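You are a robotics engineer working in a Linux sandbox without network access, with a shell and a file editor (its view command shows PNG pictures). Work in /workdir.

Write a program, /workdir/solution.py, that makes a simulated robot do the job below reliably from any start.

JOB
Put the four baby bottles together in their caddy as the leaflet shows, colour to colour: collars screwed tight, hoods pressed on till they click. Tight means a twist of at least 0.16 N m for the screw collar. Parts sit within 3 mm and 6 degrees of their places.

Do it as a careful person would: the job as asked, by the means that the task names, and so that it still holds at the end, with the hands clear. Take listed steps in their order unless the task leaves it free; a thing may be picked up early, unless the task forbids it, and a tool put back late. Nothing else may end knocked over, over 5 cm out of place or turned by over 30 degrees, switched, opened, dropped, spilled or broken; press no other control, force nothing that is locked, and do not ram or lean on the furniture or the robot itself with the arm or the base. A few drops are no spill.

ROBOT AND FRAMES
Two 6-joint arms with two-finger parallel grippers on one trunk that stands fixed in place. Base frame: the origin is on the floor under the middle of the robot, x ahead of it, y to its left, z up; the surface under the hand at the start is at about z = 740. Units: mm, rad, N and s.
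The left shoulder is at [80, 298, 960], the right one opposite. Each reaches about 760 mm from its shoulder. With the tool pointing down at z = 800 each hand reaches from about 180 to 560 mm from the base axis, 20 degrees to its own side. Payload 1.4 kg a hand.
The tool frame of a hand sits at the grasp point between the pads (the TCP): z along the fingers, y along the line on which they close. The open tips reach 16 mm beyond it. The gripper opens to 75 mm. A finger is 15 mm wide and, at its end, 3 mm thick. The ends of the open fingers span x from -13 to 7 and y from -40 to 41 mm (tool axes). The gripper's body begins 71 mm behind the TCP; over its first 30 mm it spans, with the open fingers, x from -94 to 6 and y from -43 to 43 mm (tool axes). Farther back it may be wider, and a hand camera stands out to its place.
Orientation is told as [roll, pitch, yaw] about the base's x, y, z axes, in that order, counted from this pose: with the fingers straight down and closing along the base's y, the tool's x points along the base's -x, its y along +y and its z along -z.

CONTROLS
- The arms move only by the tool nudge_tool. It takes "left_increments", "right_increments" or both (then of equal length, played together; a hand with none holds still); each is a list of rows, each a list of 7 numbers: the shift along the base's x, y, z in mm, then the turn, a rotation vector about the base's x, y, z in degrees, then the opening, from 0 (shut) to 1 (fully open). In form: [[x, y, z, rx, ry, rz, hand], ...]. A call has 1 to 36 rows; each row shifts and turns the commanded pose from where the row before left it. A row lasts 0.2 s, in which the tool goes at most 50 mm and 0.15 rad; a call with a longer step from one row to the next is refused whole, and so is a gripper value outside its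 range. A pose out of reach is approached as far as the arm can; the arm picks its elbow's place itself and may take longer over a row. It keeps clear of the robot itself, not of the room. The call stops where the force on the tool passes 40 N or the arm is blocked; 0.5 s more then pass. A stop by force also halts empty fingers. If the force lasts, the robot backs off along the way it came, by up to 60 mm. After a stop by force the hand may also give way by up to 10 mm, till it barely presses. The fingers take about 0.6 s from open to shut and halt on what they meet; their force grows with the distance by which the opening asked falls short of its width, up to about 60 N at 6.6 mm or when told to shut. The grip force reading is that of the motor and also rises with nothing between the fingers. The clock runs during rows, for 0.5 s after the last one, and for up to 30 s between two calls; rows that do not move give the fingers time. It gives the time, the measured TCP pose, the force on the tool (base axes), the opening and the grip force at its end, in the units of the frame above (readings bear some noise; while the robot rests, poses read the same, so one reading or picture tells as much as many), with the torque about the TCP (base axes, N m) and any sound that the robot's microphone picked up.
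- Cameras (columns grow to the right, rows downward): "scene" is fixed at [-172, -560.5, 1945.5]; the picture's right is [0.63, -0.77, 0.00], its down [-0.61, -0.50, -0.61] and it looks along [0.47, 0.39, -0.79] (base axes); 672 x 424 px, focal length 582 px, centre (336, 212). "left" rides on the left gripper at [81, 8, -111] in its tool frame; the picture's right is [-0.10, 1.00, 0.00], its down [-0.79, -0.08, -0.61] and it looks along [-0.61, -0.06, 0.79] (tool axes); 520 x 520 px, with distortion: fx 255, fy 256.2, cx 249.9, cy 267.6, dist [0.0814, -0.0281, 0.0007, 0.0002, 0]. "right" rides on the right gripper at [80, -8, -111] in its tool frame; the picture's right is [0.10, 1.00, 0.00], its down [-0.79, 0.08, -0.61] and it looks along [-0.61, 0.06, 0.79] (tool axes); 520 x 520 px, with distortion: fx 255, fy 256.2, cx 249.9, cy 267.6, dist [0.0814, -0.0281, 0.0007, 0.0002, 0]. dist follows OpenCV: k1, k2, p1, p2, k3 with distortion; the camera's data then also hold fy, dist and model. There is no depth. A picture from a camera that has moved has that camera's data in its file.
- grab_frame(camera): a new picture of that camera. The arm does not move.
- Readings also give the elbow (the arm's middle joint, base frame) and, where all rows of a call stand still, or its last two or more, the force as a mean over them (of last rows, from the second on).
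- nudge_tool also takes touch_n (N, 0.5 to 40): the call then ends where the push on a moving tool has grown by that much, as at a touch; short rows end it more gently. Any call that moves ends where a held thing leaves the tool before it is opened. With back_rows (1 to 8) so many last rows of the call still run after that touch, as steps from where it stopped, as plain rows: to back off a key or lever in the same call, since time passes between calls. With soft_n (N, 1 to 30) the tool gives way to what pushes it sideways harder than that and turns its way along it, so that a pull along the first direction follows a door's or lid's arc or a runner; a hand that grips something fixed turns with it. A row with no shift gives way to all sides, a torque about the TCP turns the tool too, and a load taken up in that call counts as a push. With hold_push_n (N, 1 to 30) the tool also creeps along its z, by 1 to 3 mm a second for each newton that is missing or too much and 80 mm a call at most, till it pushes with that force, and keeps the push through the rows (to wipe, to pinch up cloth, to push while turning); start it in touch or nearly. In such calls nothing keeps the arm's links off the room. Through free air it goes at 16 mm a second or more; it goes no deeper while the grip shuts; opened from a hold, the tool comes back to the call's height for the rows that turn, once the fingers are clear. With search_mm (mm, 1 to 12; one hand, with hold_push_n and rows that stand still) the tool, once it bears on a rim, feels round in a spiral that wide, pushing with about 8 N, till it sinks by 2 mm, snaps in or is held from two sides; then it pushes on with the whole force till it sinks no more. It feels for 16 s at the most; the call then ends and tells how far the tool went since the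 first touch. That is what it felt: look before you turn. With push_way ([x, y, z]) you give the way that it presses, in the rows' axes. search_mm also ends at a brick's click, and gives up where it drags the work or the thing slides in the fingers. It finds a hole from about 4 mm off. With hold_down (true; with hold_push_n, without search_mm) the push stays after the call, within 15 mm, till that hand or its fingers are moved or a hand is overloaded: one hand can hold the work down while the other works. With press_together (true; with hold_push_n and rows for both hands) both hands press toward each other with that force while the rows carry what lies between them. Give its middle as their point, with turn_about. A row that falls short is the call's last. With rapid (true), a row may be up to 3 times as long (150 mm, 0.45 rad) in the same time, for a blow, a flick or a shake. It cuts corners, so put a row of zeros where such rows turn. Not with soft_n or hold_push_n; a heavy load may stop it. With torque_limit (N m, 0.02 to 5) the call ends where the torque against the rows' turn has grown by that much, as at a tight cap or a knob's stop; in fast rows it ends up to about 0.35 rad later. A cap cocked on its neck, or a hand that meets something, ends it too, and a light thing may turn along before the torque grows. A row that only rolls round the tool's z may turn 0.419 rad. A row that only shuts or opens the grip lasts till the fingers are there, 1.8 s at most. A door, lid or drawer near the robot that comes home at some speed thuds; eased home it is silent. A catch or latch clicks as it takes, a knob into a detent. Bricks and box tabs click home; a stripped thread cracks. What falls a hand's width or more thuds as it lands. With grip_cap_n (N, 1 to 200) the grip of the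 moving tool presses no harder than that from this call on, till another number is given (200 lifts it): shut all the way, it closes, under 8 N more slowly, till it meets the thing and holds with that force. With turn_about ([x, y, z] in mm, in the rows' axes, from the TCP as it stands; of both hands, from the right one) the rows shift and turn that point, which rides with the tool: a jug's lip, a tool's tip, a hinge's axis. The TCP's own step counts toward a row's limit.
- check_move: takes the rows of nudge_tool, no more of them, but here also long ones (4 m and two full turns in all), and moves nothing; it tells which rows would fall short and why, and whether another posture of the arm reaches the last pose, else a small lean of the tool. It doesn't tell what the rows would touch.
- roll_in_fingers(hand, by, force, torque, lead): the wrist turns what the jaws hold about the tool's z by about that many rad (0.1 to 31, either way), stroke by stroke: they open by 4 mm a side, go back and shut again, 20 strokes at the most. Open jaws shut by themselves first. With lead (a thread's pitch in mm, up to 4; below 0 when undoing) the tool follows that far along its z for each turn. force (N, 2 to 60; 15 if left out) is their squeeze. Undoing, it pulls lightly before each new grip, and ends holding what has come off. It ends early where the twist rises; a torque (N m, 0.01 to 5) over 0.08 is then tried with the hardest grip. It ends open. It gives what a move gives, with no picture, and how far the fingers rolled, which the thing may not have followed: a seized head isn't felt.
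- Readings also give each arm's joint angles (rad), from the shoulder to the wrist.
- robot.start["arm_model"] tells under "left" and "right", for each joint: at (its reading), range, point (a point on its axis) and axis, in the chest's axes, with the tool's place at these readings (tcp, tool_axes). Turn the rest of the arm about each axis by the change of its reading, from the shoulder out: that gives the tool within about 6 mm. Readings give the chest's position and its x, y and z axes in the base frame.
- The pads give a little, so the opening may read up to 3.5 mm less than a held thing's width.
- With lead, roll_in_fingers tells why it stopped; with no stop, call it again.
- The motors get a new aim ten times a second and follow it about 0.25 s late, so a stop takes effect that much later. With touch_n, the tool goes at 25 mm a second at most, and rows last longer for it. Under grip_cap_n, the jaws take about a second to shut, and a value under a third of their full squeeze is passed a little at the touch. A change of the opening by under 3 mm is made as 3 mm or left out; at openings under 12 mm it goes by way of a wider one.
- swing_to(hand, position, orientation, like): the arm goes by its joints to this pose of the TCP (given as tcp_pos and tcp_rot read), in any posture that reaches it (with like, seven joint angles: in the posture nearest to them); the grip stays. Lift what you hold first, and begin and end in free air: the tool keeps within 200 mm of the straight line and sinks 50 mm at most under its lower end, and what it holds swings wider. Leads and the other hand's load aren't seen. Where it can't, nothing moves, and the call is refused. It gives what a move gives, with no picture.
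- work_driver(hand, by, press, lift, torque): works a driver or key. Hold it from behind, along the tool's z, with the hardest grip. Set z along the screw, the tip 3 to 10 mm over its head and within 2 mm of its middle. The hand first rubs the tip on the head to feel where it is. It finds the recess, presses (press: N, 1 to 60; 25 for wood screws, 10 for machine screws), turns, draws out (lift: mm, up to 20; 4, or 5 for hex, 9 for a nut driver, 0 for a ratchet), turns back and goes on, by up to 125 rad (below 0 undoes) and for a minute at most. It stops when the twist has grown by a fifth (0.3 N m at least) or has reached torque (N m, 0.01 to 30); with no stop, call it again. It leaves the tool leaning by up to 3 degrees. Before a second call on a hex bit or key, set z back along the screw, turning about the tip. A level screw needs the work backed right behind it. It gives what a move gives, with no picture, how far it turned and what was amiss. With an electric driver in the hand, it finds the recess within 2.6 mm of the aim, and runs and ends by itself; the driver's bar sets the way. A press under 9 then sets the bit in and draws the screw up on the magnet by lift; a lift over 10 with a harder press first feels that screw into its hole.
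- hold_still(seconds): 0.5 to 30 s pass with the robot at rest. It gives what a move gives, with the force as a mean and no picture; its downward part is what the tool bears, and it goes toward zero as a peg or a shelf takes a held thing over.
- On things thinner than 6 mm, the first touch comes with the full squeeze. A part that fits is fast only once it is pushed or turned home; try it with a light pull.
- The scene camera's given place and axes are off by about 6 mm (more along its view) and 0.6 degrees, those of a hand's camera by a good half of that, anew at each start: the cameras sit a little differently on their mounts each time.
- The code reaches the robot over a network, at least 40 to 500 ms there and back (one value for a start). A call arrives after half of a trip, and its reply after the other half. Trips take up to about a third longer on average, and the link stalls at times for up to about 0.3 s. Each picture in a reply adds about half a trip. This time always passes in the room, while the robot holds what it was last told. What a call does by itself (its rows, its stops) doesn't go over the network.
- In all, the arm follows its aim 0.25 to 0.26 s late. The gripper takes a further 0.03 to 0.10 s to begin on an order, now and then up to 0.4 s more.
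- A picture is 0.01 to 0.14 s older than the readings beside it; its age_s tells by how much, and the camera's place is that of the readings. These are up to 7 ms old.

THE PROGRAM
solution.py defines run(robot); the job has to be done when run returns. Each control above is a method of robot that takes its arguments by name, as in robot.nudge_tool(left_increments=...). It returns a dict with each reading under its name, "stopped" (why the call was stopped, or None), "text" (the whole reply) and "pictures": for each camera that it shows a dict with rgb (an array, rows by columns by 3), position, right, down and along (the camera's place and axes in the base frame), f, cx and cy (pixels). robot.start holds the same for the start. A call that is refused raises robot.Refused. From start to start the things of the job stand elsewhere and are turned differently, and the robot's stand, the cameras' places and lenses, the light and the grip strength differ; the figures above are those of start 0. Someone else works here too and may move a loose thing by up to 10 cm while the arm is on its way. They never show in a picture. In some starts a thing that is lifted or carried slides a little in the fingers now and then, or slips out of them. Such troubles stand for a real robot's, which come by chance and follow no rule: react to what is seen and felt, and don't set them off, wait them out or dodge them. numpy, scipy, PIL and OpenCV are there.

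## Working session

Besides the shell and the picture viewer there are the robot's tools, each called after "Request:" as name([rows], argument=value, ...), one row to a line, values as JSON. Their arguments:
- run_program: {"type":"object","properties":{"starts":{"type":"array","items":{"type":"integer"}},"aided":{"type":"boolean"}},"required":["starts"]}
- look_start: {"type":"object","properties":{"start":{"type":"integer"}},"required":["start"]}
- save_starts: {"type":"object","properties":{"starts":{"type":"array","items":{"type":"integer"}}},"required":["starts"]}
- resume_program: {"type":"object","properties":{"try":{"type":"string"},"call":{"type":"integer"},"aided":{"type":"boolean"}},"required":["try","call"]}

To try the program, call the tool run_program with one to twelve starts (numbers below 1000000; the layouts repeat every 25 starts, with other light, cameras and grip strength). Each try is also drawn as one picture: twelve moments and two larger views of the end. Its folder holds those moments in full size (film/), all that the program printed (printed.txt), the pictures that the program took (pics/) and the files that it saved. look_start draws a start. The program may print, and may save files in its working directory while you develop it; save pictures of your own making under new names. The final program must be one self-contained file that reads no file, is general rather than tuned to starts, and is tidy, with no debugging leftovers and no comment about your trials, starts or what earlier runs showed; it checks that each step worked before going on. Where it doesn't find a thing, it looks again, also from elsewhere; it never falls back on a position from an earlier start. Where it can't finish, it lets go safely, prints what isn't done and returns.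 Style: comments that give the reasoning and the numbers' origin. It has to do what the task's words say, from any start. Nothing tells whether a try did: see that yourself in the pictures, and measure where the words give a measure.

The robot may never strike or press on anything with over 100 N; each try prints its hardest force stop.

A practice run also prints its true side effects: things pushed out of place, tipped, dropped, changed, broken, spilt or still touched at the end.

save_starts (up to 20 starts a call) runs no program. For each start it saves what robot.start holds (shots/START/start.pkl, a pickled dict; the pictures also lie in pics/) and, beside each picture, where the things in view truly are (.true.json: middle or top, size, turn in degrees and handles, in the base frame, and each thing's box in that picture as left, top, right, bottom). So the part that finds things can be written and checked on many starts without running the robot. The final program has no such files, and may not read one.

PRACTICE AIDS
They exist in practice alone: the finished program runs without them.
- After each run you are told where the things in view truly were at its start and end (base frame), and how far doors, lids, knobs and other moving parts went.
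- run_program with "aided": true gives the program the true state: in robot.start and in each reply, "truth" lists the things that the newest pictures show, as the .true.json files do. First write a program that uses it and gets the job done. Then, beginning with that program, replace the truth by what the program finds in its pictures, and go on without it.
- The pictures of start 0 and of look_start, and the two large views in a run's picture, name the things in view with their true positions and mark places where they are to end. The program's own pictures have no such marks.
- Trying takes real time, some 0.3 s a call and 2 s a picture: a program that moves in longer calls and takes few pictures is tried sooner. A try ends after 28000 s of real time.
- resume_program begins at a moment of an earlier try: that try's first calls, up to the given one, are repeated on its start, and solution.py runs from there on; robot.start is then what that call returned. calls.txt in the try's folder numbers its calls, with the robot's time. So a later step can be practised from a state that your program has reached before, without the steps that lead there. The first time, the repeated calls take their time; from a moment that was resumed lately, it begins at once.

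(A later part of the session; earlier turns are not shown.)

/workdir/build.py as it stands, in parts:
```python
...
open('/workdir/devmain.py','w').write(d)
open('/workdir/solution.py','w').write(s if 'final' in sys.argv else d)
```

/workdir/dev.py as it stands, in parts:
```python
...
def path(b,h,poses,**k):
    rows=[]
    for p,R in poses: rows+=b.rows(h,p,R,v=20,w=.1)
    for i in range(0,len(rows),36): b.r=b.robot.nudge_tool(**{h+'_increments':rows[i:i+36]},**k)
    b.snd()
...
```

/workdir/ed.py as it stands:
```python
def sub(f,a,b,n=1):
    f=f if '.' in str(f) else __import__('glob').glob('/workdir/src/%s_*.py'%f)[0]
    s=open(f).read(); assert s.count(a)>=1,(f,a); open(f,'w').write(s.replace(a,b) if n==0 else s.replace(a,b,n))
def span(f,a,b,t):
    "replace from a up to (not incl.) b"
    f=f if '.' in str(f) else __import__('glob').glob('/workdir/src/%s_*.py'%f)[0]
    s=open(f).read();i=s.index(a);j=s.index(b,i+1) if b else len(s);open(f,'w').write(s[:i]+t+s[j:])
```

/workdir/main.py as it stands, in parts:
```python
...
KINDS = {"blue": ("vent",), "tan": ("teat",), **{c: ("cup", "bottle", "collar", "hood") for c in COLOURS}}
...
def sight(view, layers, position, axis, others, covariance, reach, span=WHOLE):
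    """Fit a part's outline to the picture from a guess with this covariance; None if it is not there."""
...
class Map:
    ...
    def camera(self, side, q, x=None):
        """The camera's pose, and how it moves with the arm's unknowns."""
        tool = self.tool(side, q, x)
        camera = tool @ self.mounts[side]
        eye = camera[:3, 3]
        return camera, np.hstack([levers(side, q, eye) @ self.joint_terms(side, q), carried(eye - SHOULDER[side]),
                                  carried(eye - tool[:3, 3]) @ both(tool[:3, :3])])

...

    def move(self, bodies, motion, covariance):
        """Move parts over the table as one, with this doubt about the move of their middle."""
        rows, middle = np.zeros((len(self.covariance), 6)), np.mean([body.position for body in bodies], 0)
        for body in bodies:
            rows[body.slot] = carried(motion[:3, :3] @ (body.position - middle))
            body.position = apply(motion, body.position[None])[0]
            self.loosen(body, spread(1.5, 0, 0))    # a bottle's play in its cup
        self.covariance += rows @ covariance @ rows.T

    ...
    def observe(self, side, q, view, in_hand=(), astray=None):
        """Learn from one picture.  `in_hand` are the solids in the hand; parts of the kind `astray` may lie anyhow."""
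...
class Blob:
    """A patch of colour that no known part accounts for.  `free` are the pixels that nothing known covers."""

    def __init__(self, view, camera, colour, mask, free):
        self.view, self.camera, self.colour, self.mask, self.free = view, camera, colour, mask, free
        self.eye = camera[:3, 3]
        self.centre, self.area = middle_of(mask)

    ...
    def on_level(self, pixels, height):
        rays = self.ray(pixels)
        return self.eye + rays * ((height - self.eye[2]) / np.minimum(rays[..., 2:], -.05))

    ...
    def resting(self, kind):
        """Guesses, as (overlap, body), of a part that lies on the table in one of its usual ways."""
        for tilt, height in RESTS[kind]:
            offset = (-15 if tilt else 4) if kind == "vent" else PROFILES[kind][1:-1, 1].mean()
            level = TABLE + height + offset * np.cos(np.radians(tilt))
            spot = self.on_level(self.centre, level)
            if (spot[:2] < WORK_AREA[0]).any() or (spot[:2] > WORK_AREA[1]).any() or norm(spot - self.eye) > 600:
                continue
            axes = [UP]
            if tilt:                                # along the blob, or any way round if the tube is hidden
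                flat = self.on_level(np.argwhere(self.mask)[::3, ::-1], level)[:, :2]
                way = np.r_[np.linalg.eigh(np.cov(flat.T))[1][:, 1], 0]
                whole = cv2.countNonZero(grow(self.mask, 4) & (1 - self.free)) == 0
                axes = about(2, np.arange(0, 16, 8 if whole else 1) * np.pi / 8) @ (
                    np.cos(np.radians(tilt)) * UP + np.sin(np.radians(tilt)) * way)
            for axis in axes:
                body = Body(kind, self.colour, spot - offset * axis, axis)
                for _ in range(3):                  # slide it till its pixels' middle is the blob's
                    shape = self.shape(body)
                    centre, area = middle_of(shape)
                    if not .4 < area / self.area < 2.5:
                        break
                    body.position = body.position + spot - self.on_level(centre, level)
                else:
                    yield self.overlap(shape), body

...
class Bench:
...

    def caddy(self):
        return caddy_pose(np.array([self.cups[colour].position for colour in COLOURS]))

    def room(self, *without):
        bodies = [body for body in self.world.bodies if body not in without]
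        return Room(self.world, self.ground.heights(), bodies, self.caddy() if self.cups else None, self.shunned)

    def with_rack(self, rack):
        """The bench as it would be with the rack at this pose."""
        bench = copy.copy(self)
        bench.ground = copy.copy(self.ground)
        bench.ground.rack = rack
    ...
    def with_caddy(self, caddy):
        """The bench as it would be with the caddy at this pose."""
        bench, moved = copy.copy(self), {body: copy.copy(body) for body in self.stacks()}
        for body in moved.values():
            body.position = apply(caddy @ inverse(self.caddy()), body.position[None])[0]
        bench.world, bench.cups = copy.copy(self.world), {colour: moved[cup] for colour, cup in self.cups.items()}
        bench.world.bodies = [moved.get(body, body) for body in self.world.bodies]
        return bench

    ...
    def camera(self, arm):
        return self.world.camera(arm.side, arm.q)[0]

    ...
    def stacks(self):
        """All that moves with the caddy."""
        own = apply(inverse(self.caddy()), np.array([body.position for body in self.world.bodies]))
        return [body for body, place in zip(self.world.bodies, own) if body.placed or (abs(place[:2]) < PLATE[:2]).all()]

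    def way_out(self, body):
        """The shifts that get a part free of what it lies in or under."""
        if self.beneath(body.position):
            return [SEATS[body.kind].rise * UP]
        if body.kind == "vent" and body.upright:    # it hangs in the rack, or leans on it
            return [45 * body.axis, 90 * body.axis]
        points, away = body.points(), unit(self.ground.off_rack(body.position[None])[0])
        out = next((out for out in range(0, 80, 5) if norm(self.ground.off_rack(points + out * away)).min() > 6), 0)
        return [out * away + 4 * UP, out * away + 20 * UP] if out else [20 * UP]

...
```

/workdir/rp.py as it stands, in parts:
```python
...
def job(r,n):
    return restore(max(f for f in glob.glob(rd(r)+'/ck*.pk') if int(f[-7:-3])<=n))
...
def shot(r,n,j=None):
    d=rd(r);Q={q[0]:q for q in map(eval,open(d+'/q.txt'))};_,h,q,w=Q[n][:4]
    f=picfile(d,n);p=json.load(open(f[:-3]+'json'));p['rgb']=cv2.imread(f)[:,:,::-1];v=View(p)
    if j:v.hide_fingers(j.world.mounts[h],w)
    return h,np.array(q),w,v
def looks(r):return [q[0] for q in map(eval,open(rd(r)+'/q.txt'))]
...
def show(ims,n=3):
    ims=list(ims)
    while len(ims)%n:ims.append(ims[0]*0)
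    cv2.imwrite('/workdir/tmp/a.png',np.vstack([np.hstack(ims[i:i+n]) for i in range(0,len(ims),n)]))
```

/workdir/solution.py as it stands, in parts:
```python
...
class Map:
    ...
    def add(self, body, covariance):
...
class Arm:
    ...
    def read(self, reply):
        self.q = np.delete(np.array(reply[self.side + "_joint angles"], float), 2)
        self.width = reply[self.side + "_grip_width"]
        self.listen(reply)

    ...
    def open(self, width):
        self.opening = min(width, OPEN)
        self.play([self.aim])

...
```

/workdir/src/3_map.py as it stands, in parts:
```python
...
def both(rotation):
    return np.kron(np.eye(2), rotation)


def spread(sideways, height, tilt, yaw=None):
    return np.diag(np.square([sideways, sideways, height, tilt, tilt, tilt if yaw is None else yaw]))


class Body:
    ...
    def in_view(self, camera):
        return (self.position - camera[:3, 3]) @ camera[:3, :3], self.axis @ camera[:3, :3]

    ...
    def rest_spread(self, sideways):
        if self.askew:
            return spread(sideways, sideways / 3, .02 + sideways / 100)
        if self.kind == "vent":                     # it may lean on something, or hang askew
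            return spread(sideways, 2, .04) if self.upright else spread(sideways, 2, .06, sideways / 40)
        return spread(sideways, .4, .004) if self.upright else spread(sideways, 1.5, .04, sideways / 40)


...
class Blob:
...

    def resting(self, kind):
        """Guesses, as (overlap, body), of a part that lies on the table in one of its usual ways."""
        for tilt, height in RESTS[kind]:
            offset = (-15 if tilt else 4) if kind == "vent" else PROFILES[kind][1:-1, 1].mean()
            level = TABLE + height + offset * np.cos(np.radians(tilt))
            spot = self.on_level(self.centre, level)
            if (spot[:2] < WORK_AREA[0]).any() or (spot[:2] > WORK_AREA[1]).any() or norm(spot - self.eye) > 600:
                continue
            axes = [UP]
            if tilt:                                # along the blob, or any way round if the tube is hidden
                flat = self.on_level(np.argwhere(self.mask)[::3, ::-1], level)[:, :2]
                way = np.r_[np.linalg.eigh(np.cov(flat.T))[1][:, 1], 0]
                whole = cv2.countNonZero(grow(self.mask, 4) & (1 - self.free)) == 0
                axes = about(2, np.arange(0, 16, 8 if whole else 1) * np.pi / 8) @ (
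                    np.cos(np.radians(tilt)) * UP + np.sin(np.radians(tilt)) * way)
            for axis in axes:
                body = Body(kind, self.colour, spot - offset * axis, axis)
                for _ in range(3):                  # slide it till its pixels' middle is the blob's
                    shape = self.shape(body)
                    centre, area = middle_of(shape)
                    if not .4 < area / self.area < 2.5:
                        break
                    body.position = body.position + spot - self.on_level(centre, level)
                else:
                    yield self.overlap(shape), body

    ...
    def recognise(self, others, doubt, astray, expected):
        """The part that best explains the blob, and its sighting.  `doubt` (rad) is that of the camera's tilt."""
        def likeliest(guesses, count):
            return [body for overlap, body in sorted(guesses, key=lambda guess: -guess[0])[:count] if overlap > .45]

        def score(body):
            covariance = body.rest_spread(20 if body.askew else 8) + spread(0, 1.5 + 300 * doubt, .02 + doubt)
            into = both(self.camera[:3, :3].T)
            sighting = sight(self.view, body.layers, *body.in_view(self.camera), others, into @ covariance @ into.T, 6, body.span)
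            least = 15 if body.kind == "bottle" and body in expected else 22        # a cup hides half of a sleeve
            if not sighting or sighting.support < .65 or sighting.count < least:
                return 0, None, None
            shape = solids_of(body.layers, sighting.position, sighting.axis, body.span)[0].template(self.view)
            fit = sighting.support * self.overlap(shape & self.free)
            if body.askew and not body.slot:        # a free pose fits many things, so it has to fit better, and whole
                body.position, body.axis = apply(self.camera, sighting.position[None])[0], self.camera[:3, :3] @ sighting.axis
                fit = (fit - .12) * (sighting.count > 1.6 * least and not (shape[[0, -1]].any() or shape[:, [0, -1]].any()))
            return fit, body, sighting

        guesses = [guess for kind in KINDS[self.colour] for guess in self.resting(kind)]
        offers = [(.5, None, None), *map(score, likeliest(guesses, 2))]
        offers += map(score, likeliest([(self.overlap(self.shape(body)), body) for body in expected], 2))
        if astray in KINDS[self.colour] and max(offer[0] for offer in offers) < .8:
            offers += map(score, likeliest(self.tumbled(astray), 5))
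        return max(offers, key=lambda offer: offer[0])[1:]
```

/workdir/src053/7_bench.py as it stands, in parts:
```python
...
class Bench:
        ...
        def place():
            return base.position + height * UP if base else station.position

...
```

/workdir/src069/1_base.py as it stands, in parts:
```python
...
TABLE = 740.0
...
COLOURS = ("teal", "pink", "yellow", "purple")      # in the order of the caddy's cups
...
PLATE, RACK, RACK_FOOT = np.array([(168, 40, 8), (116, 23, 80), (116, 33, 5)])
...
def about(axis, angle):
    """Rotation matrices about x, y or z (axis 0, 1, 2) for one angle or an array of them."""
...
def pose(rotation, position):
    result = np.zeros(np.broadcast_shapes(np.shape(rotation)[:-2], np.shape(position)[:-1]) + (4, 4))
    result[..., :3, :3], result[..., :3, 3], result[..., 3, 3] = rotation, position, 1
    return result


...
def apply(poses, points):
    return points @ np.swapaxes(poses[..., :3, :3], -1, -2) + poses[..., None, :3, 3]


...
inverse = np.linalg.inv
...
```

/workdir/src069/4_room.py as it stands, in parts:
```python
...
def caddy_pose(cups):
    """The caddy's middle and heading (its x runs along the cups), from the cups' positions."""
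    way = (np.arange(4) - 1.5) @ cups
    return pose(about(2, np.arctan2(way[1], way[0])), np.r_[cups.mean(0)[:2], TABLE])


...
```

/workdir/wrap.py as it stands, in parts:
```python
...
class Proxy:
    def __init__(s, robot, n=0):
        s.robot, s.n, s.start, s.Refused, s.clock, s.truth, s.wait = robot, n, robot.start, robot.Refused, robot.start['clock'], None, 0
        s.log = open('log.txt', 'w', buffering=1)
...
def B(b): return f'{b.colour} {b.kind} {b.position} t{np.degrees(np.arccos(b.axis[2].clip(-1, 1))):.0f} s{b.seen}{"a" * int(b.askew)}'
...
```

View /workdir/tmp/a.png

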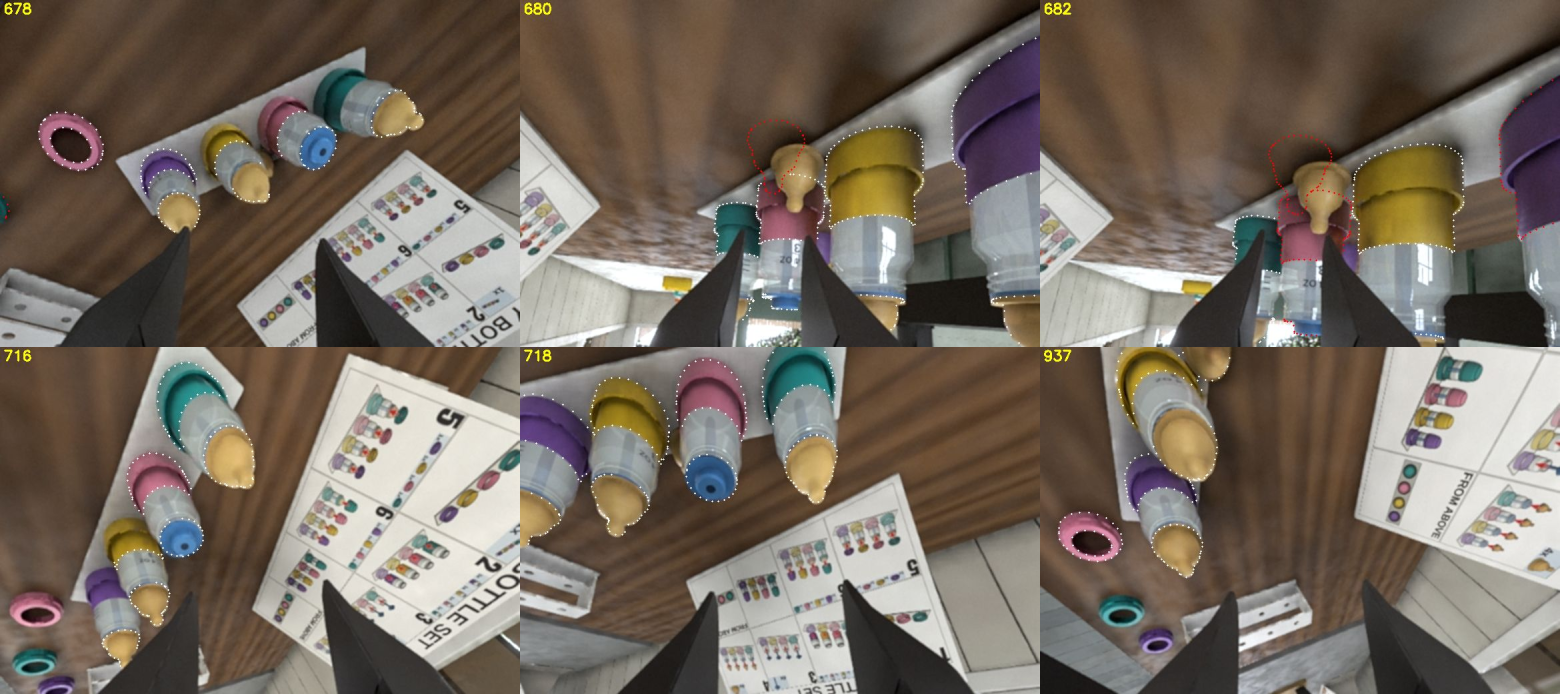

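```bash
cd /workdir && sed -n 1,92p src/3_map.py && sed -n 290,384p src/3_map.py && grep -n "PLATE =\|def caddy_pose\|def plate_of" -A6 src/*.py | head -50
```

```text
# --------------------------------------------------------------------------- the map

def skew(v):
    return np.array([[0, -v[2], v[1]], [v[2], 0, -v[0]], [-v[1], v[0], 0]])


def carried(arm):
    """How a point at this arm from a body's origin moves when the body shifts and turns."""
    return np.block([[np.eye(3), -skew(arm)], [np.zeros((3, 3)), np.eye(3)]])


def both(rotation):
    return np.kron(np.eye(2), rotation)


def spread(sideways, height, tilt, yaw=None):
    return np.diag(np.square([sideways, sideways, height, tilt, tilt, tilt if yaw is None else yaw]))


class Body:
    """A loose part, a cup, or a bottle with all that has been put on it."""

    def __init__(self, kind, colour, position, axis, askew=False):
        self.kind, self.colour, self.position, self.axis = kind, colour, position, axis
        self.askew = askew                          # it lies in none of its usual ways
        self.layers = [(kind, colour, 0.0)]
        self.placed = kind == "cup"                 # a cup, or a bottle in one
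        self.slot = None                            # its rows in the filter
        self.seen = self.missed = self.last = 0
        self.touched = 0                            # the picture after which something was last lowered on it
        self.turned = 0                             # degrees, of a collar on its thread
        self.ends = 0.0                             # how much speaks for a fallen bottle's lying this way round

    @property
    def upright(self):
        return self.axis[2] > .9

    @property
    def tipped(self):
        """Whether it has fallen over.  A vent lies about anyway."""
        return self.kind != "vent" and self.axis[2] < .7

    @property
    def span(self):
        """An upright vent's tube is inside the rack or a bottle."""
        return (-4.0, np.inf) if self.kind == "vent" and self.upright else WHOLE

    def in_view(self, camera):
        return (self.position - camera[:3, 3]) @ camera[:3, :3], self.axis @ camera[:3, :3]

    def solids(self, camera):
        return solids_of(self.layers, *self.in_view(camera), self.span)

    def points(self, place=None):
        """Points over its surface, where it is or at another position and axis."""
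        return np.vstack([rings.reshape(-1, 3) for rings in rings_of(self.layers, *place or (self.position, self.axis), 12)])

    def exposed(self, view, camera):
        """The share of the part that lies in the picture, and neither behind the fingers nor behind the rack."""
        position, axis = self.in_view(camera)
        if self.kind == "bottle" and self.tipped and abs(unit(position) @ axis) > .85:
            return 0.0                              # end on, its sleeve hardly shows
        points = self.points((position, axis))
        return np.mean(view.shows(view.project(points)) & (points[:, 2] > 20) & ~view.behind_rack(points))

    def underside(self):
        """Points along its lowest line."""
        profile = PROFILES["clear" if self.kind == "bottle" and self.axis[2] < -.1 else self.kind]
        return self.position + profile @ np.array([unit(self.axis[2] * self.axis - UP), self.axis])

    def lowest(self):
        return self.underside()[:, 2].min() - TABLE

    def rest_spread(self, sideways):
        if self.askew:
            return spread(sideways, sideways / 3, .02 + sideways / 100)
        if self.kind == "vent":                     # it may lean on something, or hang askew
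            return spread(sideways, 2, .04) if self.upright else spread(sideways, 2, .06, sideways / 40)
        return spread(sideways, .4, .004) if self.upright else spread(sideways, 1.5, .04, sideways / 40)


class Map:
    """A Kalman filter over the errors of both arms' readings and the poses of all parts."""

    # An arm's unknowns, with how large they come: joint offsets; sag of joints 2 to 5 under
    # the hand's weight; play of joints 4 to 6; scale errors; a part of each joint's error
    # that changes from posture to posture; shift and turn of the shoulder; of the tool.
    ARM = np.array([.006, .012, .012, .04, .02, .05, .012, .012, .03, .015, .005, .005, .005] + [.008] * 6
                   + [.0015, .002, .002, .003, .003, .003] + [5, 5, 4, .012, .015, .005] + [1.5] * 3 + [.008] * 3)
    PASSING = slice(19, 25)
    ROOM = 48                                       # bodies; the job has 24
            if body.last == self.looks or norm(position) > 620:
                continue
            rows = self.relative(side, camera, motion, body, body.position)
            covariance = 4 * rows @ self.covariance @ rows.T + spread(2, 2, .02)
            reach = 3 + 1.5 * np.sqrt(covariance[0, 0] + covariance[1, 1]) * view.focal[0] / norm(position)
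            others = in_hand + [s for other, solids in ahead.items() if other is not body for s in solids]
            sighting = sight(view, body.layers, position, axis, others, covariance, reach, body.span)
            if sighting and (body.placed or body.kind != astray or body.seen > 4 or sighting.support > .8):
                if len(body.layers) > 2:            # the parts of a stack have a millimetre of play
                    sighting.blur(.4, .012)
                sightings[body] = sighting
        self.absorb(side, q, sightings)

    def discover(self, side, q, view, in_hand, astray):
        """Look for parts in the colours that the known parts do not account for."""
        camera, motion = self.camera(side, q)
        known = in_hand + [s for body, solids in self.ahead(view, camera).items()
                           if body.last == self.looks or body.placed and (self.cups or body.seen > 3) for s in solids]
        taken = view.blank()
        for solid in known:
            if solid.kind == "cup" and astray == "bottle":      # its hollow may hold the bottle
                taken |= solid.template(view)
            else:
                solid.paint(view, taken)
        taken = grow(taken, 2) | view.on_rack()
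        own = self.slots[side]
        doubt = np.sqrt(np.diag(motion @ self.covariance[own, own] @ motion.T)[3:5].max())
        sightings = {}
        for colour in KINDS:
            count, labels, stats, _ = cv2.connectedComponentsWithStats(view.masks[colour] & (1 - (taken | view.hidden)))
            for label in np.flatnonzero(stats[1:, cv2.CC_STAT_AREA] >= 90) + 1:
                blob = Blob(view, camera, colour, (labels == label).astype(np.uint8), 1 - taken)
                body, sighting = blob.recognise(known, doubt, astray, self.expected(astray, colour))
                if not body or body.kind == "cup" and self.cups:
                    continue
                near = [b for b in self.bodies if (b.kind, b.colour) == (body.kind, colour) and b.last < self.looks
                        and b not in sightings and norm(b.position - body.position) < 30 + 800 * doubt]
                same = [b for b in near if b is body or b.axis @ body.axis > .8 and not (b.askew or body.askew)]
                if same:
                    body = min(same, key=lambda b: norm(b.position - body.position))
                else:
                    for other in near if body.kind == astray else ():
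                        if not other.placed:
                            self.remove(other)
                    self.add(body, body.rest_spread(40) + spread(0, 2, .02) * (body.lowest() > 20))
                sightings[body] = sighting
        self.absorb(side, q, sightings)
        for body in sightings:
            if body.last < self.looks and body.seen < 2 and not (body.placed and body.seen):
                self.remove(body)                   # what the map guessed of it does not hold
        return any(body.last == self.looks for body in sightings)

    def expected(self, kind, colour):
        """Where a part of this kind is likeliest: where it was last known, or on a seat, level or cocked."""
        if kind not in KINDS[colour]:
            return []
        bases = [b for b in self.bodies if b.placed and (b.kind == "cup") == (kind == "bottle")
                 and all(layer[0] != kind for layer in b.layers)]
        places = [(SEATS[kind].height * UP, axis) for axis in AXES[:8]]
        if kind == "bottle":
            places[1:] = [(height * UP - back * way, turn(np.radians(tilt) * cross(UP, way)) @ UP)
                          for tilt, back, height in LEANS for way in COMPASS]
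        return ([b for b in self.bodies if (b.kind, b.colour) == (kind, colour) and not b.placed and b.last < self.looks]
                + [Body(kind, colour, base.position + shift, axis, axis is not UP) for base in bases for shift, axis in places])

    def tell_apart(self, side, q, view):
        """Where one thing was taken for two parts, keep the one that covers more of its colour and less wood."""
        camera, _ = self.camera(side, q)
        for a, b in combinations([body for body in self.bodies if body.upright and not body.placed], 2):
            if a.colour != b.colour or norm(a.position - b.position) > 30:
                continue
            if a.kind == b.kind:
                self.remove(min(a, b, key=lambda body: (body.last, body.seen)))
            elif min(a.exposed(view, camera), b.exposed(view, camera)) > .8:
                shapes = np.array([body.solids(camera)[0].template(view) for body in (a, b)], int)
                fits = (shapes * (view.masks[a.colour].astype(int) - view.wood)).sum((1, 2))
                if np.ptp(fits) > max(100, .15 * fits.max()):
                    self.remove((a, b)[fits.argmin()])

    def tell_ends(self, side, q, view):
        """A fallen bottle's sleeve looks alike from both ends.  But its milky neck pales all that lies behind it."""
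        camera, _ = self.camera(side, q)
        for body in [b for b in self.bodies if b.kind == "bottle" and b.tipped and b.last == self.looks]:
            other = Body("bottle", body.colour, body.position + PROFILES["bottle"][-1, 1] * body.axis, -body.axis)
            solids = [s for b, solids in self.ahead(view, camera).items() if b is not body for s in solids]
            for sign, (sleeve, neck) in (-1, body.solids(camera)), (1, other.solids(camera)):
                shape = neck.template(view)
                for solid in [sleeve] + [s for s in solids if norm(s.middle) < norm(neck.middle) - 25]:
                    solid.paint(view, shape, 0)
                body.ends += sign * cv2.countNonZero(shape & (1 - view.pale)) / (cv2.countNonZero(shape) + 50)
            if body.ends < -.15:
                body.position, body.axis, body.ends = other.position, other.axis, -body.ends
                self.loosen(body, body.rest_spread(3))

    def forget(self, side, q, view, in_hand):
src/4_room.py:28:def caddy_pose(cups):
src/4_room.py-29-    """The caddy's middle and heading (its x runs along the cups), from the cups' positions."""
src/4_room.py-30-    way = (np.arange(4) - 1.5) @ cups
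src/4_room.py-31-    return pose(about(2, np.arctan2(way[1], way[0])), np.r_[cups.mean(0)[:2], TABLE])
src/4_room.py-32-
src/4_room.py-33-
src/4_room.py:34:def plate_of(caddy):
src/4_room.py-35-    return apply(caddy, CORNERS * PLATE)
src/4_room.py-36-
src/4_room.py-37-
src/4_room.py-38-def towed(caddy, cup, shifts):
src/4_room.py-39-    """Where the caddy gets when the bottle at this place is shifted.  That spins in its cup, so the caddy trails.
src/4_room.py-40-
```

```bash
cd /workdir && grep -n "PLATE" src/1_base.py src/2_vision.py src/4_room.py | head; grep -n "self.caddy()" src/*.py | wc -l; cat > tmp/e.py <<'EOF'
import sys;sys.path.insert(0,'/workdir')
from ed import *
sub(3,'''    def __init__(self, view, camera, colour, mask, free):
        self.view, self.camera, self.colour, self.mask, self.free = view, camera, colour, mask, free
''','''    def __init__(self, world, view, camera, colour, mask, free):
        self.world, self.view, self.camera, self.colour, self.mask, self.free = world, view, camera, colour, mask, free
''')
sub(3,'blob = Blob(view, camera','blob = Blob(self, view, camera')
sub(3,'''            spot = self.on_level(self.centre, level)
''','''            if kind == "teat" and self.world.on_caddy(self.on_level(self.centre, level + PLATE[2])):
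                level += PLATE[2]                   # only a teat is small enough to stand between the cups
            spot = self.on_level(self.centre, level)
''')
sub(3,'''    def move(self, bodies, motion, covariance):
''','''    def caddy(self):
        """The caddy's middle and heading (its x runs along the cups), from the cups' positions."""
        cups = np.array([self.cups[colour].position for colour in COLOURS])
        way = (np.arange(4) - 1.5) @ cups
        return pose(about(2, np.arctan2(way[1], way[0])), np.r_[cups.mean(0)[:2], TABLE])

    def on_caddy(self, place):
        return bool(self.cups) and (abs(apply(inverse(self.caddy()), place[None])[0, :2]) < PLATE[:2]).all()

    def move(self, bodies, motion, covariance):
''')
span(4,'def caddy_pose(cups):','def plate_of','')
sub(7,'''        return caddy_pose(np.array([self.cups[colour].position for colour in COLOURS]))
''','''        return self.world.caddy()
''')
span(7,'''        own = apply(inverse(self.caddy()), np.array([body.position for body in self.world.bodies]))''','''
    def way_out''','''        return [body for body in self.world.bodies if body.placed or self.world.on_caddy(body.position)]
''')
sub(7,'''        bench.world.bodies = [moved.get(body, body) for body in self.world.bodies]
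''','''        bench.world.bodies, bench.world.cups = [moved.get(body, body) for body in self.world.bodies], bench.cups
''')
EOF
./py tmp/e.py; grep -n "caddy_pose\|Blob(" src/*.py wrap.py tmp/t16.py; python3 build.py; cat > tmp/t.py <<'EOF'
from rp import *
r='072_start70'
j=job(r,683);w=j.world
for n in [678,680,682]+[n for n in looks(r) if 683<n<720]:
    h,q,wd,v=shot(r,n,j)
    v.in_rack=inverse(j.ground.rack)@w.camera(h,q)[0]
    w.observe(h,q,v,[],'teat' if n>683 else None)
    print(n,[B(b) for b in w.bodies if b.kind=='teat'])
EOF
./py tmp/t.py | head -12
```

```text
src/1_base.py:77:PLATE, RACK, RACK_FOOT = np.array([(168, 40, 8), (116, 23, 80), (116, 33, 5)])
src/4_room.py:35:    return apply(caddy, CORNERS * PLATE)
src/4_room.py:178:            pieces.append((plate_of(caddy), PLATE[2]))
19
src/3_map.py:330:                blob = Blob(self, view, camera, colour, (labels == label).astype(np.uint8), 1 - taken)
678 []
680 []
682 []
685 ['tan teat [458.52  45.   740.03] t0 s1']
687 ['tan teat [458.53  45.01 740.03] t0 s1']
689 []
692 []
694 []
696 []
699 []
701 []
703 ['tan teat [460.71  48.96 740.05] t0 s1']
```

```bash
cd /workdir && cat > tmp/t.py <<'EOF'
from rp import *
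r='072_start70'
j=job(r,683);w=j.world
f=M.Blob.recognise
def g(s,others,doubt,astray,expected):
    x=f(s,others,doubt,astray,expected)
    if s.colour=='tan':
        G=list(s.resting('teat'))
        print('  blob',s.centre,s.area,[(round(o,2),B(b)) for o,b in G],x[0] and B(x[0]), s.on_level(s.centre,760),w.on_caddy(s.on_level(s.centre,760)))
        for o,b in G:
            cov=b.rest_spread(8)+spread(0,1.5+300*doubt,.02+doubt);into=both(s.camera[:3,:3].T)
            si=sight(s.view,b.layers,*b.in_view(s.camera),others,into@cov@into.T,6,b.span)
            print('   ',si and (si.support,si.count))
    return x
M.Blob.recognise=g
ims=[]
for n in [680,682,685]:
    h,q,wd,v=shot(r,n,j)
    v.in_rack=inverse(j.ground.rack)@w.camera(h,q)[0]
    w.observe(h,q,v,[],'teat' if n>683 else None)
    print(n,[B(b) for b in w.bodies if b.kind=='teat'])
    im=v.image[:,:,::-1].astype(np.uint8).copy();im[v.masks['tan']>0]=(0,0,255);ims.append(im)
show(ims)
print(w.caddy()[:2,3])
EOF
./py tmp/t.py | head -32; sed -n 262,292p src/3_map.py
```

```text
  blob [277.27 159.48] 1360.0 [(0.82, 'tan teat [457.69  47.02 740.  ] t0 s0')] tan teat [457.69  47.02 740.  ] t0 s0 [468.75  20.05 760.  ] False
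    (np.float64(0.8796296296296297), np.int64(95))
680 []
  blob [282.64 176.09] 1421.0 [(0.78, 'tan teat [457.05  47.84 740.  ] t0 s0')] tan teat [457.05  47.84 740.  ] t0 s0 [470.12  17.89 760.  ] False
    (np.float64(0.9375), np.int64(120))
682 []
  blob [286.71 239.14] 414.0 [(0.92, 'tan teat [459.37  44.06 740.  ] t0 s0')] tan teat [459.37  44.06 740.  ] t0 s0 [463.68  31.87 760.  ] False
    (np.float64(0.9148936170212766), np.int64(43))
685 ['tan teat [458.53  45.03 740.03] t0 s1']
[427.59  53.03]
            self.loosen(body, spread(4, 0, 0) if body.placed else body.rest_spread(25))
        self.correct(side, q, moved)

    def observe(self, side, q, view, in_hand=(), astray=None):
        """Learn from one picture.  `in_hand` are the solids in the hand; parts of the kind `astray` may lie anyhow."""
        self.looks += 1
        # The passing part of the joints' errors is new after some 0.4 rad of travel.
        passing = np.arange(len(self.covariance))[self.slots[side]][self.PASSING]
        kept = np.exp(-norm(q - self.posture.get(side, q + 9)) / .4 - .03)
        self.covariance[passing] *= kept
        self.covariance[:, passing] *= kept
        self.covariance[passing, passing] += (1 - kept ** 2) * self.ARM[self.PASSING] ** 2
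        self.errors[side][self.PASSING] *= kept
        self.posture[side] = q

        self.track(side, q, view, list(in_hand), astray)
        if self.discover(side, q, view, list(in_hand), astray) or astray:
            self.track(side, q, view, list(in_hand))
        self.tell_apart(side, q, view)
        self.tell_ends(side, q, view)
        self.forget(side, q, view, list(in_hand))

    def ahead(self, view, camera):
        """The bodies that may show in the picture, with their solids."""
        found = {}
        for body in self.bodies:
            solids = body.solids(camera)
            pixels = view.project(np.array([s.middle for s in solids]))
            if min(s.middle[2] for s in solids) > 30 and ((pixels > -50) & (pixels < (570, ROWS + 30))).all(1).any():
                found[body] = solids
        return found
```

```bash
cd /workdir && cat > tmp/e.py <<'EOF'
import sys;sys.path.insert(0,'/workdir')
from ed import *
sub(3,'''            if kind == "teat" and self.world.on_caddy(self.on_level(self.centre, level + PLATE[2])):
                level += PLATE[2]                   # only a teat is small enough to stand between the cups
''','')
sub(3,'''    def resting(self, kind):
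        """Guesses, as (overlap, body), of a part that lies on the table in one of its usual ways."""
''','''    def resting(self, kind, floor=TABLE):
        """Guesses, as (overlap, body), of a part that lies at this level in one of its usual ways."""
''')
sub(3,'level = TABLE + height + offset','level = floor + height + offset')
sub(3,'''        guesses = [guess for kind in KINDS[self.colour] for guess in self.resting(kind)]
''','''        guesses = [guess for kind in KINDS[self.colour] for guess in self.resting(kind)]
        if self.colour == "tan":                    # only a teat is small enough to stand on the caddy's base
            guesses = ([guess for guess in guesses if not self.world.on_caddy(guess[1].position)]
                       + [guess for guess in self.resting("teat", TABLE + PLATE[2]) if self.world.on_caddy(guess[1].position, 8)])
''')
sub(3,'''    def on_caddy(self, place):
        return bool(self.cups) and (abs(apply(inverse(self.caddy()), place[None])[0, :2]) < PLATE[:2]).all()
''','''    def on_caddy(self, place, slack=0):
        return bool(self.cups) and (abs(apply(inverse(self.caddy()), place[None])[0, :2]) < PLATE[:2] + slack).all()
''')
sub(7,'self.world.on_caddy(body.position)]','self.world.on_caddy(body.position, 3)]')
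EOF
./py tmp/e.py; python3 build.py; cat > tmp/t.py <<'EOF'
from rp import *
r='072_start70'
j=job(r,683);w=j.world
for n in [678,680,682]+[n for n in looks(r) if 683<n<720]:
    h,q,wd,v=shot(r,n,j)
    v.in_rack=inverse(j.ground.rack)@w.camera(h,q)[0]
    w.observe(h,q,v,[],'teat' if n>683 else None)
    print(n,[B(b) for b in w.bodies if b.kind=='teat'])
EOF
./py tmp/t.py | head -12; sed -n 225,264p src/3_map.py
```

```text
678 []
680 ['tan teat [460.95  38.61 748.24] t0 s1']
682 ['tan teat [461.28  38.51 748.5 ] t0 s2']
685 ['tan teat [460.03  40.13 748.02] t0 s3']
687 ['tan teat [459.94  40.16 747.91] t0 s4']
689 ['tan teat [459.86  40.23 747.81] t0 s5']
692 ['tan teat [459.74  40.56 747.65] t0 s6']
694 ['tan teat [459.74  40.56 747.65] t0 s6']
696 ['tan teat [459.78  40.56 747.63] t0 s6']
699 ['tan teat [459.78  40.56 747.63] t0 s6']
701 ['tan teat [459.78  40.56 747.63] t0 s6']
703 ['tan teat [459.75  40.57 747.63] t0 s7']
                gain = shared / (row @ shared + .25)
                self.update(gain * (TABLE - point[2]), np.outer(gain, shared))

    def correct(self, side, q, sightings):
        """Fold in sightings (body: Sighting), and return those that disagree with the rest."""
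        sightings, rejected = dict(sightings), {}
        change, rounds = np.zeros(len(self.covariance)), 0
        while sightings:
            camera, motion = self.camera(side, q, self.errors[side] + change[self.slots[side]])
            rows, values = [], []
            for body, sighting in sightings.items():
                position, axis = body.position + change[body.slot][:3], turn(change[body.slot][3:]) @ body.axis
                rows.append(sighting.rows @ self.relative(side, camera, motion, body, position))
                values.append(sighting.misfit((position - camera[:3, 3]) @ camera[:3, :3], axis @ camera[:3, :3]))
            rows = np.vstack(rows)
            shared = self.covariance @ rows.T
            weight = inverse(rows @ shared + np.eye(len(rows)))
            pull = weight @ (np.concatenate(values) + rows @ change)
            change, rounds = shared @ pull, rounds + 1
            if rounds < 2:
                continue
            # Each sighting's chi-square against what all the others say.
            misfit = [pull[i:i + 5] @ np.linalg.solve(weight[i:i + 5, i:i + 5], pull[i:i + 5]) for i in range(0, len(rows), 5)]
            if max(misfit) < self.GATE:
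                self.update(change, shared @ weight @ shared.T)
                for body in sightings:
                    body.seen, body.missed, body.last = body.seen + 1, 0, self.looks
                    self.lay(body)
                break
            worst = list(sightings)[int(np.argmax(misfit))]
            rejected[worst], rounds = sightings.pop(worst), 0
        return rejected

    def absorb(self, side, q, sightings):
        """Fold in sightings; a clear one that disagrees means that the part was moved."""
        moved = {body: s for body, s in self.correct(side, q, sightings).items() if s.support > .75 and s.count > 30}
        for body in moved:
            self.loosen(body, spread(4, 0, 0) if body.placed else body.rest_spread(25))
        self.correct(side, q, moved)
```

```bash
cd /workdir && cat build.py && python3 build.py final && cat > tmp/lint.py <<'EOF'
import ast,re,collections
s=open('/workdir/solution.py').read();t=ast.parse(s)
words=collections.Counter(re.findall(r'[A-Za-z_]\w*',re.sub(r'#.*','',s)))
names=set()
for n in ast.walk(t):
    if isinstance(n,(ast.FunctionDef,ast.ClassDef)):names.add(n.name)
    if isinstance(n,ast.Name) and isinstance(n.ctx,ast.Store) and n.id.isupper():names.add(n.id)
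    if isinstance(n,ast.Attribute) and isinstance(n.ctx,ast.Store):names.add(n.attr)
    if isinstance(n,ast.alias):names.add(n.asname or n.name)
print('once',[n for n in names if words[n]<2])
loads={n.attr for n in ast.walk(t) if isinstance(n,ast.Attribute) and isinstance(n.ctx,ast.Load)}
print('never read',{n.attr for n in ast.walk(t) if isinstance(n,ast.Attribute) and isinstance(n.ctx,ast.Store)}-loads)
for f in ast.walk(t):
    if isinstance(f,ast.FunctionDef):
        st={n.id for n in ast.walk(f) if isinstance(n,ast.Name) and isinstance(n.ctx,ast.Store)}|{a.arg for a in f.args.args}
        ld={n.id for n in ast.walk(f) if isinstance(n,ast.Name) and isinstance(n.ctx,ast.Load)}
        u=st-ld-{'_','self'}
        if u:print('unused',f.name,u)
L=s.split('\n');print(len(L),'lines; >120:',sum(len(l)>120 for l in L),'>130:',sum(len(l)>130 for l in L),'max',max(map(len,L)))
EOF
./py tmp/lint.py; grep -n -i "trial\|\bstarts\?\b\|earlier run\|debug\|TODO\|print(" solution.py | grep -i "#\|\"\"\"\|print(" | cut -c1-190; sed -n 1,135p src/1_base.py
```

```text
import glob,sys
s=''.join(open(f).read() for f in sorted(glob.glob('/workdir/src/*.py'))).rstrip('\n')+'\n'
open('/workdir/main.py','w').write(s)
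o=dict(a.split('=') for a in sys.argv[1:] if '=' in a)
d=s+open('/workdir/wrap.py').read()+f"RESUME={o.get('resume')!r}\nUNTIL={o.get('until')!r}\n"+(open(o['extra']).read() if 'extra' in o else '')
open('/workdir/devmain.py','w').write(d)
open('/workdir/solution.py','w').write(s if 'final' in sys.argv else d)
once ['run', 'ndimage']
never read set()
unused discover {'count'}
unused tools {'skew'}
2946 lines; >120: 48 >130: 2 max 133
157:# Lengths and ranges are those of robot.start["arm_model"]; its third joint is fixed.
1110:        if self.area < 300 or self.eye[2] + start * ray[2] < TABLE - 120:      # too small, or a drawing
1167:def footprint(points, canvas=None, value=1):
1200:    return widened(footprint(np.vstack([plate_of(start), plate_of(goal)])), margin)
1243:        self.table = widened(footprint(self.points[labels == 1 + stats[1:, cv2.CC_STAT_AREA].argmax()]), 5)
1260:            footprint(apply(self.rack, CORNERS * box), heights, int(box[2]))
1272:            inside = foot & (footprint(apply(self.rack, CORNERS * (RACK_FOOT + 4))) > 0)
1276:        near = widened(footprint(apply(self.rack, CORNERS * RACK_FOOT)), 105) & ~widened(self.board > 0, 10)
1332:            footprint(points, drawn, int(np.clip(4 * round(top / 4), 4, 252)))
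1540:        """Rows are steps from the last aim, which is only roughly known at the start and after a stop."""
1821:            starts = []                             # with its tube in a bottle, too little shows to tell a slide
2048:                footprint(plate_of(self.caddy()), self.ground.plates)
2290:                       distance_to(sum(footprint(place[None]) for place in places) > 0) < 130)
2396:                print(f"Trying again: {trouble}.")
2417:            for body in alike:                      # the cups start empty, and there is one of each colour
2431:        footprint(plate_of(self.home), self.ground.plates)
2568:        fixed, rim = distance_to((self.ground.board > 0) | footprint(plate_of(self.caddy())) | ~self.ground.table), rim_of(RACK_FOOT)
2585:            self.set_aside(min(blockers, key=fetching.get), widened(footprint(apply(np.array([rack, goal]), rim)), 40))
2941:            print(f"Giving up: {trouble}.")
2945:            print(f"Not done on the {colour} bottle: {', '.join(missing)}.")
"""Put four baby bottles together in their caddy, in the leaflet's order.

The leaflet's steps are: bottles into the cups of their colour, then vents, teats,
collars (screwed tight) and hoods (pressed till they click).

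The arms' readings are off by millimetres and degrees, so everything is found with the
hand cameras.  Every part is a solid of revolution whose outline is fitted in each
picture, and one Kalman filter learns from these fits both where the parts are and how
the readings err.  A planner picks the arm and the grip for each part and sets a part
down on the way where no single grip serves both ends.

Units: mm, rad, N, N m.  A pose is a 4 x 4 matrix.
"""
import copy
from collections import namedtuple
from functools import cached_property
from itertools import combinations

import cv2
import numpy as np
from scipy import ndimage
from scipy.optimize import least_squares, linear_sum_assignment
from scipy.spatial.transform import Rotation

# --------------------------------------------------------------------------- the things

TABLE = 740.0
UP = np.array([0.0, 0.0, 1.0])
CORNERS = np.array([(-1, -1, 0), (1, -1, 0), (1, 1, 0), (-1, 1, 0)])
COLOURS = ("teal", "pink", "yellow", "purple")      # in the order of the caddy's cups

# Hue (degrees) from, to; saturation from, to; least value.  The bands hold after a white balance
# on the grey gripper.  The wooden top lies at hue 20 to 31, just under the teats, and strays
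# farther in the dark.  Yellow gets paler in the light, and warmer and fuller in the shade.
BANDS = {"teal": [(160, 194, .35, 1, .10)], "pink": [(325, 357, .22, .7, .2)], "purple": [(250, 295, .25, 1, .12)],
         "blue": [(200, 226, .33, 1, .15)], "yellow": [(43, 60, .42, 1, .12), (38, 60, .58, 1, .1)],
         "tan": [(32.5, 43, .3, .64, .3), (33.5, 46, .28, .6, .12)]}

# Outlines as (radius, height over the face that the part sits on), measured in calibrated pictures.
# "bottle" is the coloured sleeve and "clear" the see-through rest, which only hides things.
PROFILES = {kind: np.array([(0, points[0][1]), *points, (0, points[-1][1])], float) for kind, points in {
    "cup": [(32, 6.8), (32.1, 31.7)],
    "bottle": [(24.4, 0), (27.1, 2.8), (27.3, 54)],
    "clear": [(26.3, 54), (26.3, 77), (21.5, 85), (21.5, 100)],
    "vent": [(2.5, -76.1), (4.6, -72.5), (4.8, -7.6), (15, -5.8), (17.6, -.1), (20.3, 0), (20.5, 2.2),
             (12.8, 2.2), (11.2, 11.4)],
    "teat": [(20.1, .5), (20.6, 1.5), (16, 3), (16.9, 10.1), (14.8, 17.2), (10.6, 21.6), (6.6, 26),
             (5.9, 30.1), (6.4, 34.5), (4.7, 38.3), (1.9, 39.5)],
    "collar": [(27.4, 0), (27.3, 9.5), (24.6, 12), (24, 17.3)],
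    "hood": [(27.4, 0), (27.5, 10.2), (26.2, 22), (24, 35.7), (18.8, 47.4)]}.items()}
# Circles inside an outline where the colour ends: the two rims of a hole, the sleeve's ends.
RIMS = {"cup": [(29.3, 29.9), (28.8, 6.9)], "collar": [(17.2, 17.8), (17.2, 16.5)], "bottle": [(26.3, 53.8)]}
RIMS_FROM_BELOW = {"collar": [(23.0, 0.0), (17.2, 16.5)], "bottle": [(26.3, 53.8), (25.0, .6)]}
HOLLOW = (14.0, .5)                                 # the rim of a teat's
RADIUS = {kind: profile[:, 0].max() for kind, profile in PROFILES.items()}
HEIGHT = {kind: profile[-1, 1] for kind, profile in PROFILES.items()}
HEIGHT["bottle"] = HEIGHT["clear"]

# How a part can lie about: its axis' angle from the vertical (degrees), and the height of
# that face's middle over the table.  A vent lies on its flange and tip, or hangs in the rack.
RESTS = {"cup": [(0, 0)], "bottle": [(0, 0)], "vent": [(78, 20), (0, 85.5)], "teat": [(0, 0)],
         "collar": [(0, 0)], "hood": [(0, 0)]}
# The angle at which a part lies on its side, and one from which it still falls back upright:
# four fifths of where its weight comes over its rim.
TIPPED = {"bottle": (90, 18), "teat": (114, 48), "collar": (90, 58), "hood": (99, 33)}
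# A bottle that leans on a cup's rim with its foot inside: the angle, and how far the foot's middle is
# behind the cup's and over the table.
LEANS = [(25, 6, 19), (37, 11, 24), (48, 15, 28), (60, 19, 36), (72, 23, 44)]
# For each kind: the height of its seat over the cup's foot (a bottle) or the bottle's (the rest);
# the rise from which it goes straight down; the rise just short of the first touch; and the rise
# at which it is let go.  A squeezed teat is too narrow for the vent's knob, and slides home once free.
Seat = namedtuple("Seat", "height rise near release")
SEATS = {"bottle": Seat(8.0, 37, 29, -.5), "vent": Seat(100.0, 91, 11, -.5), "teat": Seat(101.5, 24, 11.5, 11.5),
         "collar": Seat(95.0, 57, 12, -.5), "hood": Seat(102.0, 50, 9, -.5)}
KINDS = {"blue": ("vent",), "tan": ("teat",), **{c: ("cup", "bottle", "collar", "hood") for c in COLOURS}}
# Half length, half width and height, measured in pictures: the caddy's base, the rack's frame and its foot.
PLATE, RACK, RACK_FOOT = np.array([(168, 40, 8), (116, 23, 80), (116, 33, 5)])
SPACING = 82.0                                      # of the cups
WORK_AREA = np.array([(190.0, -680.0), (900.0, 680.0)])     # as far as any hand can get


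# --------------------------------------------------------------------------- geometry

def unit(v):
    return v / np.maximum(np.linalg.norm(v, axis=-1, keepdims=True), 1e-12)


def norm(v):
    return np.linalg.norm(v, axis=-1)


def cross(a, b):
    """np.cross without its overhead, which would rule the time of the outline fits."""
    return a[..., [1, 2, 0]] * b[..., [2, 0, 1]] - a[..., [2, 0, 1]] * b[..., [1, 2, 0]]


def turn(vector):
    return Rotation.from_rotvec(vector).as_matrix()


def turn_of(matrix):
    return Rotation.from_matrix(matrix).as_rotvec()


def about(axis, angle):
    """Rotation matrices about x, y or z (axis 0, 1, 2) for one angle or an array of them."""
    i, j = (axis + 1) % 3, (axis + 2) % 3
    matrix = np.zeros(np.shape(angle) + (3, 3))
    matrix[..., axis, axis] = 1
    matrix[..., i, i] = matrix[..., j, j] = np.cos(angle)
    matrix[..., j, i] = np.sin(angle)
    matrix[..., i, j] = -np.sin(angle)
    return matrix


def swing(a, b):
    """The least rotation vector that takes direction a to direction b."""
    normal = cross(a, b)
    return unit(normal) * np.arctan2(norm(normal), a @ b)


def pose(rotation, position):
    result = np.zeros(np.broadcast_shapes(np.shape(rotation)[:-2], np.shape(position)[:-1]) + (4, 4))
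    result[..., :3, :3], result[..., :3, 3], result[..., 3, 3] = rotation, position, 1
    return result


def shifted(poses, shift):
    return pose(poses[..., :3, :3], poses[..., :3, 3] + shift)


def along(position, axis):
    """A pose at this position whose z is the axis."""
    x = unit(cross(np.array([0.0, 1, 0] if abs(axis[1]) < .9 else [1.0, 0, 0]), axis))
    return pose(np.c_[x, cross(axis, x), axis], position)
```

```bash
cd /workdir && grep -n "ndimage" src/*.py wrap.py | head -3; grep -n "def tools" -B12 -A14 src/6_plan.py | head -70; awk 'length>120{print FILENAME":"FNR":"length}' src/*.py | tr '\n' ' '; grep -n "count, labels" src/*.py
```

```text
src/1_base.py:21:from scipy import ndimage
9-    finger's wide back would come lower than its tip.  `width` is the opening that the grip reads, give
10-    or take `slack`, and `soft` the width at rest of a part that gives in it.  Outside `span` the held
11-    part lies in the hand's shadow or mirrors the room.
12-    """
13-
14-    def __init__(self, height, leans, opening, width, force, depth=8.0, fits=True, soft=None, span=WHOLE, slack=4.5, top=np.inf):
15-        self.height, self.opening, self.width, self.force = height, opening, width, force
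16-        self.fits, self.soft, self.span, self.slack = fits, soft, span, slack
17-        self.depth = depth                          # the axis crosses the pads so far past the TCP
18-        self.top = top                              # coming from the part's foot, the pads go no higher than this
19-        self.leans = np.radians(np.concatenate([np.arange(a, b + 1, 6) for a, b in zip(leans[::2], leans[1::2])]))
20-
21:    def tools(self, position, axis, spins, skew=0.0):
22-        """The tool's poses for all leans (rows) and spins (columns), turned by `skew` about the vertical."""
23-        rotation = about(1, -self.leans) @ DOWN
24-        corner = (16 - self.depth) * abs(np.cos(self.leans)) + 7.5 * abs(np.sin(self.leans))
25-        level = np.minimum(self.height + corner, np.where(abs(self.leans) > 1.2, self.top - corner, np.inf))
26-        own = pose(rotation, level[:, None] * UP - self.depth * rotation[..., 2])
27-        tools = along(position, axis) @ pose(about(2, spins), np.zeros(3)) @ own[:, None]
28-        return pose(about(2, skew) @ tools[..., :3, :3],
29-                    tools[..., :3, 3] + self.depth * tools[..., :3, 2] @ (np.eye(3) - about(2, skew).T))
30-
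31-
32-# The further grips (the bottle's neck, the vent's tube, the teat's nipple, the hood higher up) serve only to fetch.
33-GRIPS = {"bottle": [Grip(55, (-48, 78), 75, 52.8, 25), Grip(87, (66, 84), 64, 42, 25, 10, fits=False)],
34-         "vent": [Grip(2.7, (-48, 84), 36, 23.4, 15), Grip(-28, (-132, -78), 21, 8.5, 15, 11, fits=False),
35-                  Grip(-46, (-126, -36, 84, 126), 22, 8.5, 15, 11, fits=False)],
--
168-    def __init__(self, body, grip, tool):
169-        self.body, self.grip, self.opening, self.fits = body, grip, grip.opening, grip.fits
170-        self.pads, self.bumps = np.array([0, 0, grip.depth]), 0
171-        self.unseen = 0                             # pictures in a row that did not show it where it should be
172-        position, axis = body.in_view(tool)
173-        square = turn(swing(axis, unit(axis * (1, 0, 1))))      # the fingers centre it and turn it square
174-        self.inside = self.anchor = self.taken = (self.pads + square @ (position - self.pads)) * (1, 0, 1), square @ axis
175-
176-    @property
177-    def leans(self):
178-        return np.arctan2(self.inside[1][:1], -self.inside[1][2:])
179-
180:    def tools(self, position, axis, spins, skew):
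181-        return (along(position, axis) @ pose(about(2, spins), np.zeros(3)) @ inverse(along(*self.inside)))[None]
182-
183-    def in_view(self, mount, inside=None):
184-        position, axis = inside or self.inside
185-        return (position - mount[:3, 3]) @ mount[:3, :3], axis @ mount[:3, :3]
186-
187-    def fitted(self, view, mount, others, start, looseness):
188-        """The sighting and the pose that it gives, if the part may have slid along the pads and pivoted between them."""
189-        (position, axis), into = start, both(mount[:3, :3].T)
190-        lever = carried(position - self.pads)
191-        covariance = lever @ np.diag(np.square([looseness, .4, looseness, .015, .035 * looseness, .015])) @ lever.T
192-        guess = self.in_view(mount, start)
193-        sighting = sight(view, self.body.layers, *guess, others, into @ covariance @ into.T, 6, self.grip.span)
194-        if not sighting:
src/2_vision.py:221:122 src/2_vision.py:313:121 src/3_map.py:57:125 src/3_map.py:217:122 src/3_map.py:247:127 src/3_map.py:361:121 src/3_map.py:362:128 src/3_map.py:498:127 src/3_map.py:500:121 src/3_map.py:512:130 src/3_map.py:519:126 src/3_map.py:520:124 src/3_map.py:526:130 src/4_room.py:65:121 src/4_room.py:160:130 src/4_room.py:187:126 src/4_room.py:207:122 src/5_arm.py:121:121 src/5_arm.py:197:121 src/5_arm.py:203:124 src/6_plan.py:14:129 src/6_plan.py:124:122 src/6_plan.py:174:121 src/6_plan.py:188:121 src/6_plan.py:209:122 src/6_plan.py:211:129 src/7_bench.py:15:131 src/7_bench.py:187:123 src/7_bench.py:204:123 src/7_bench.py:230:121 src/7_bench.py:273:125 src/7_bench.py:312:121 src/7_bench.py:410:123 src/7_bench.py:413:122 src/7_bench.py:453:123 src/8_job.py:11:121 src/8_job.py:142:125 src/8_job.py:173:123 src/8_job.py:205:121 src/8_job.py:241:133 src/8_job.py:250:127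 src/8_job.py:302:126 src/8_job.py:322:125 src/8_job.py:356:123 src/8_job.py:444:121 src/8_job.py:445:126 src/8_job.py:561:121 src/8_job.py:584:124 src/3_map.py:328:            count, labels, stats, _ = cv2.connectedComponentsWithStats(view.masks[colour] & (1 - (taken | view.hidden)))
```

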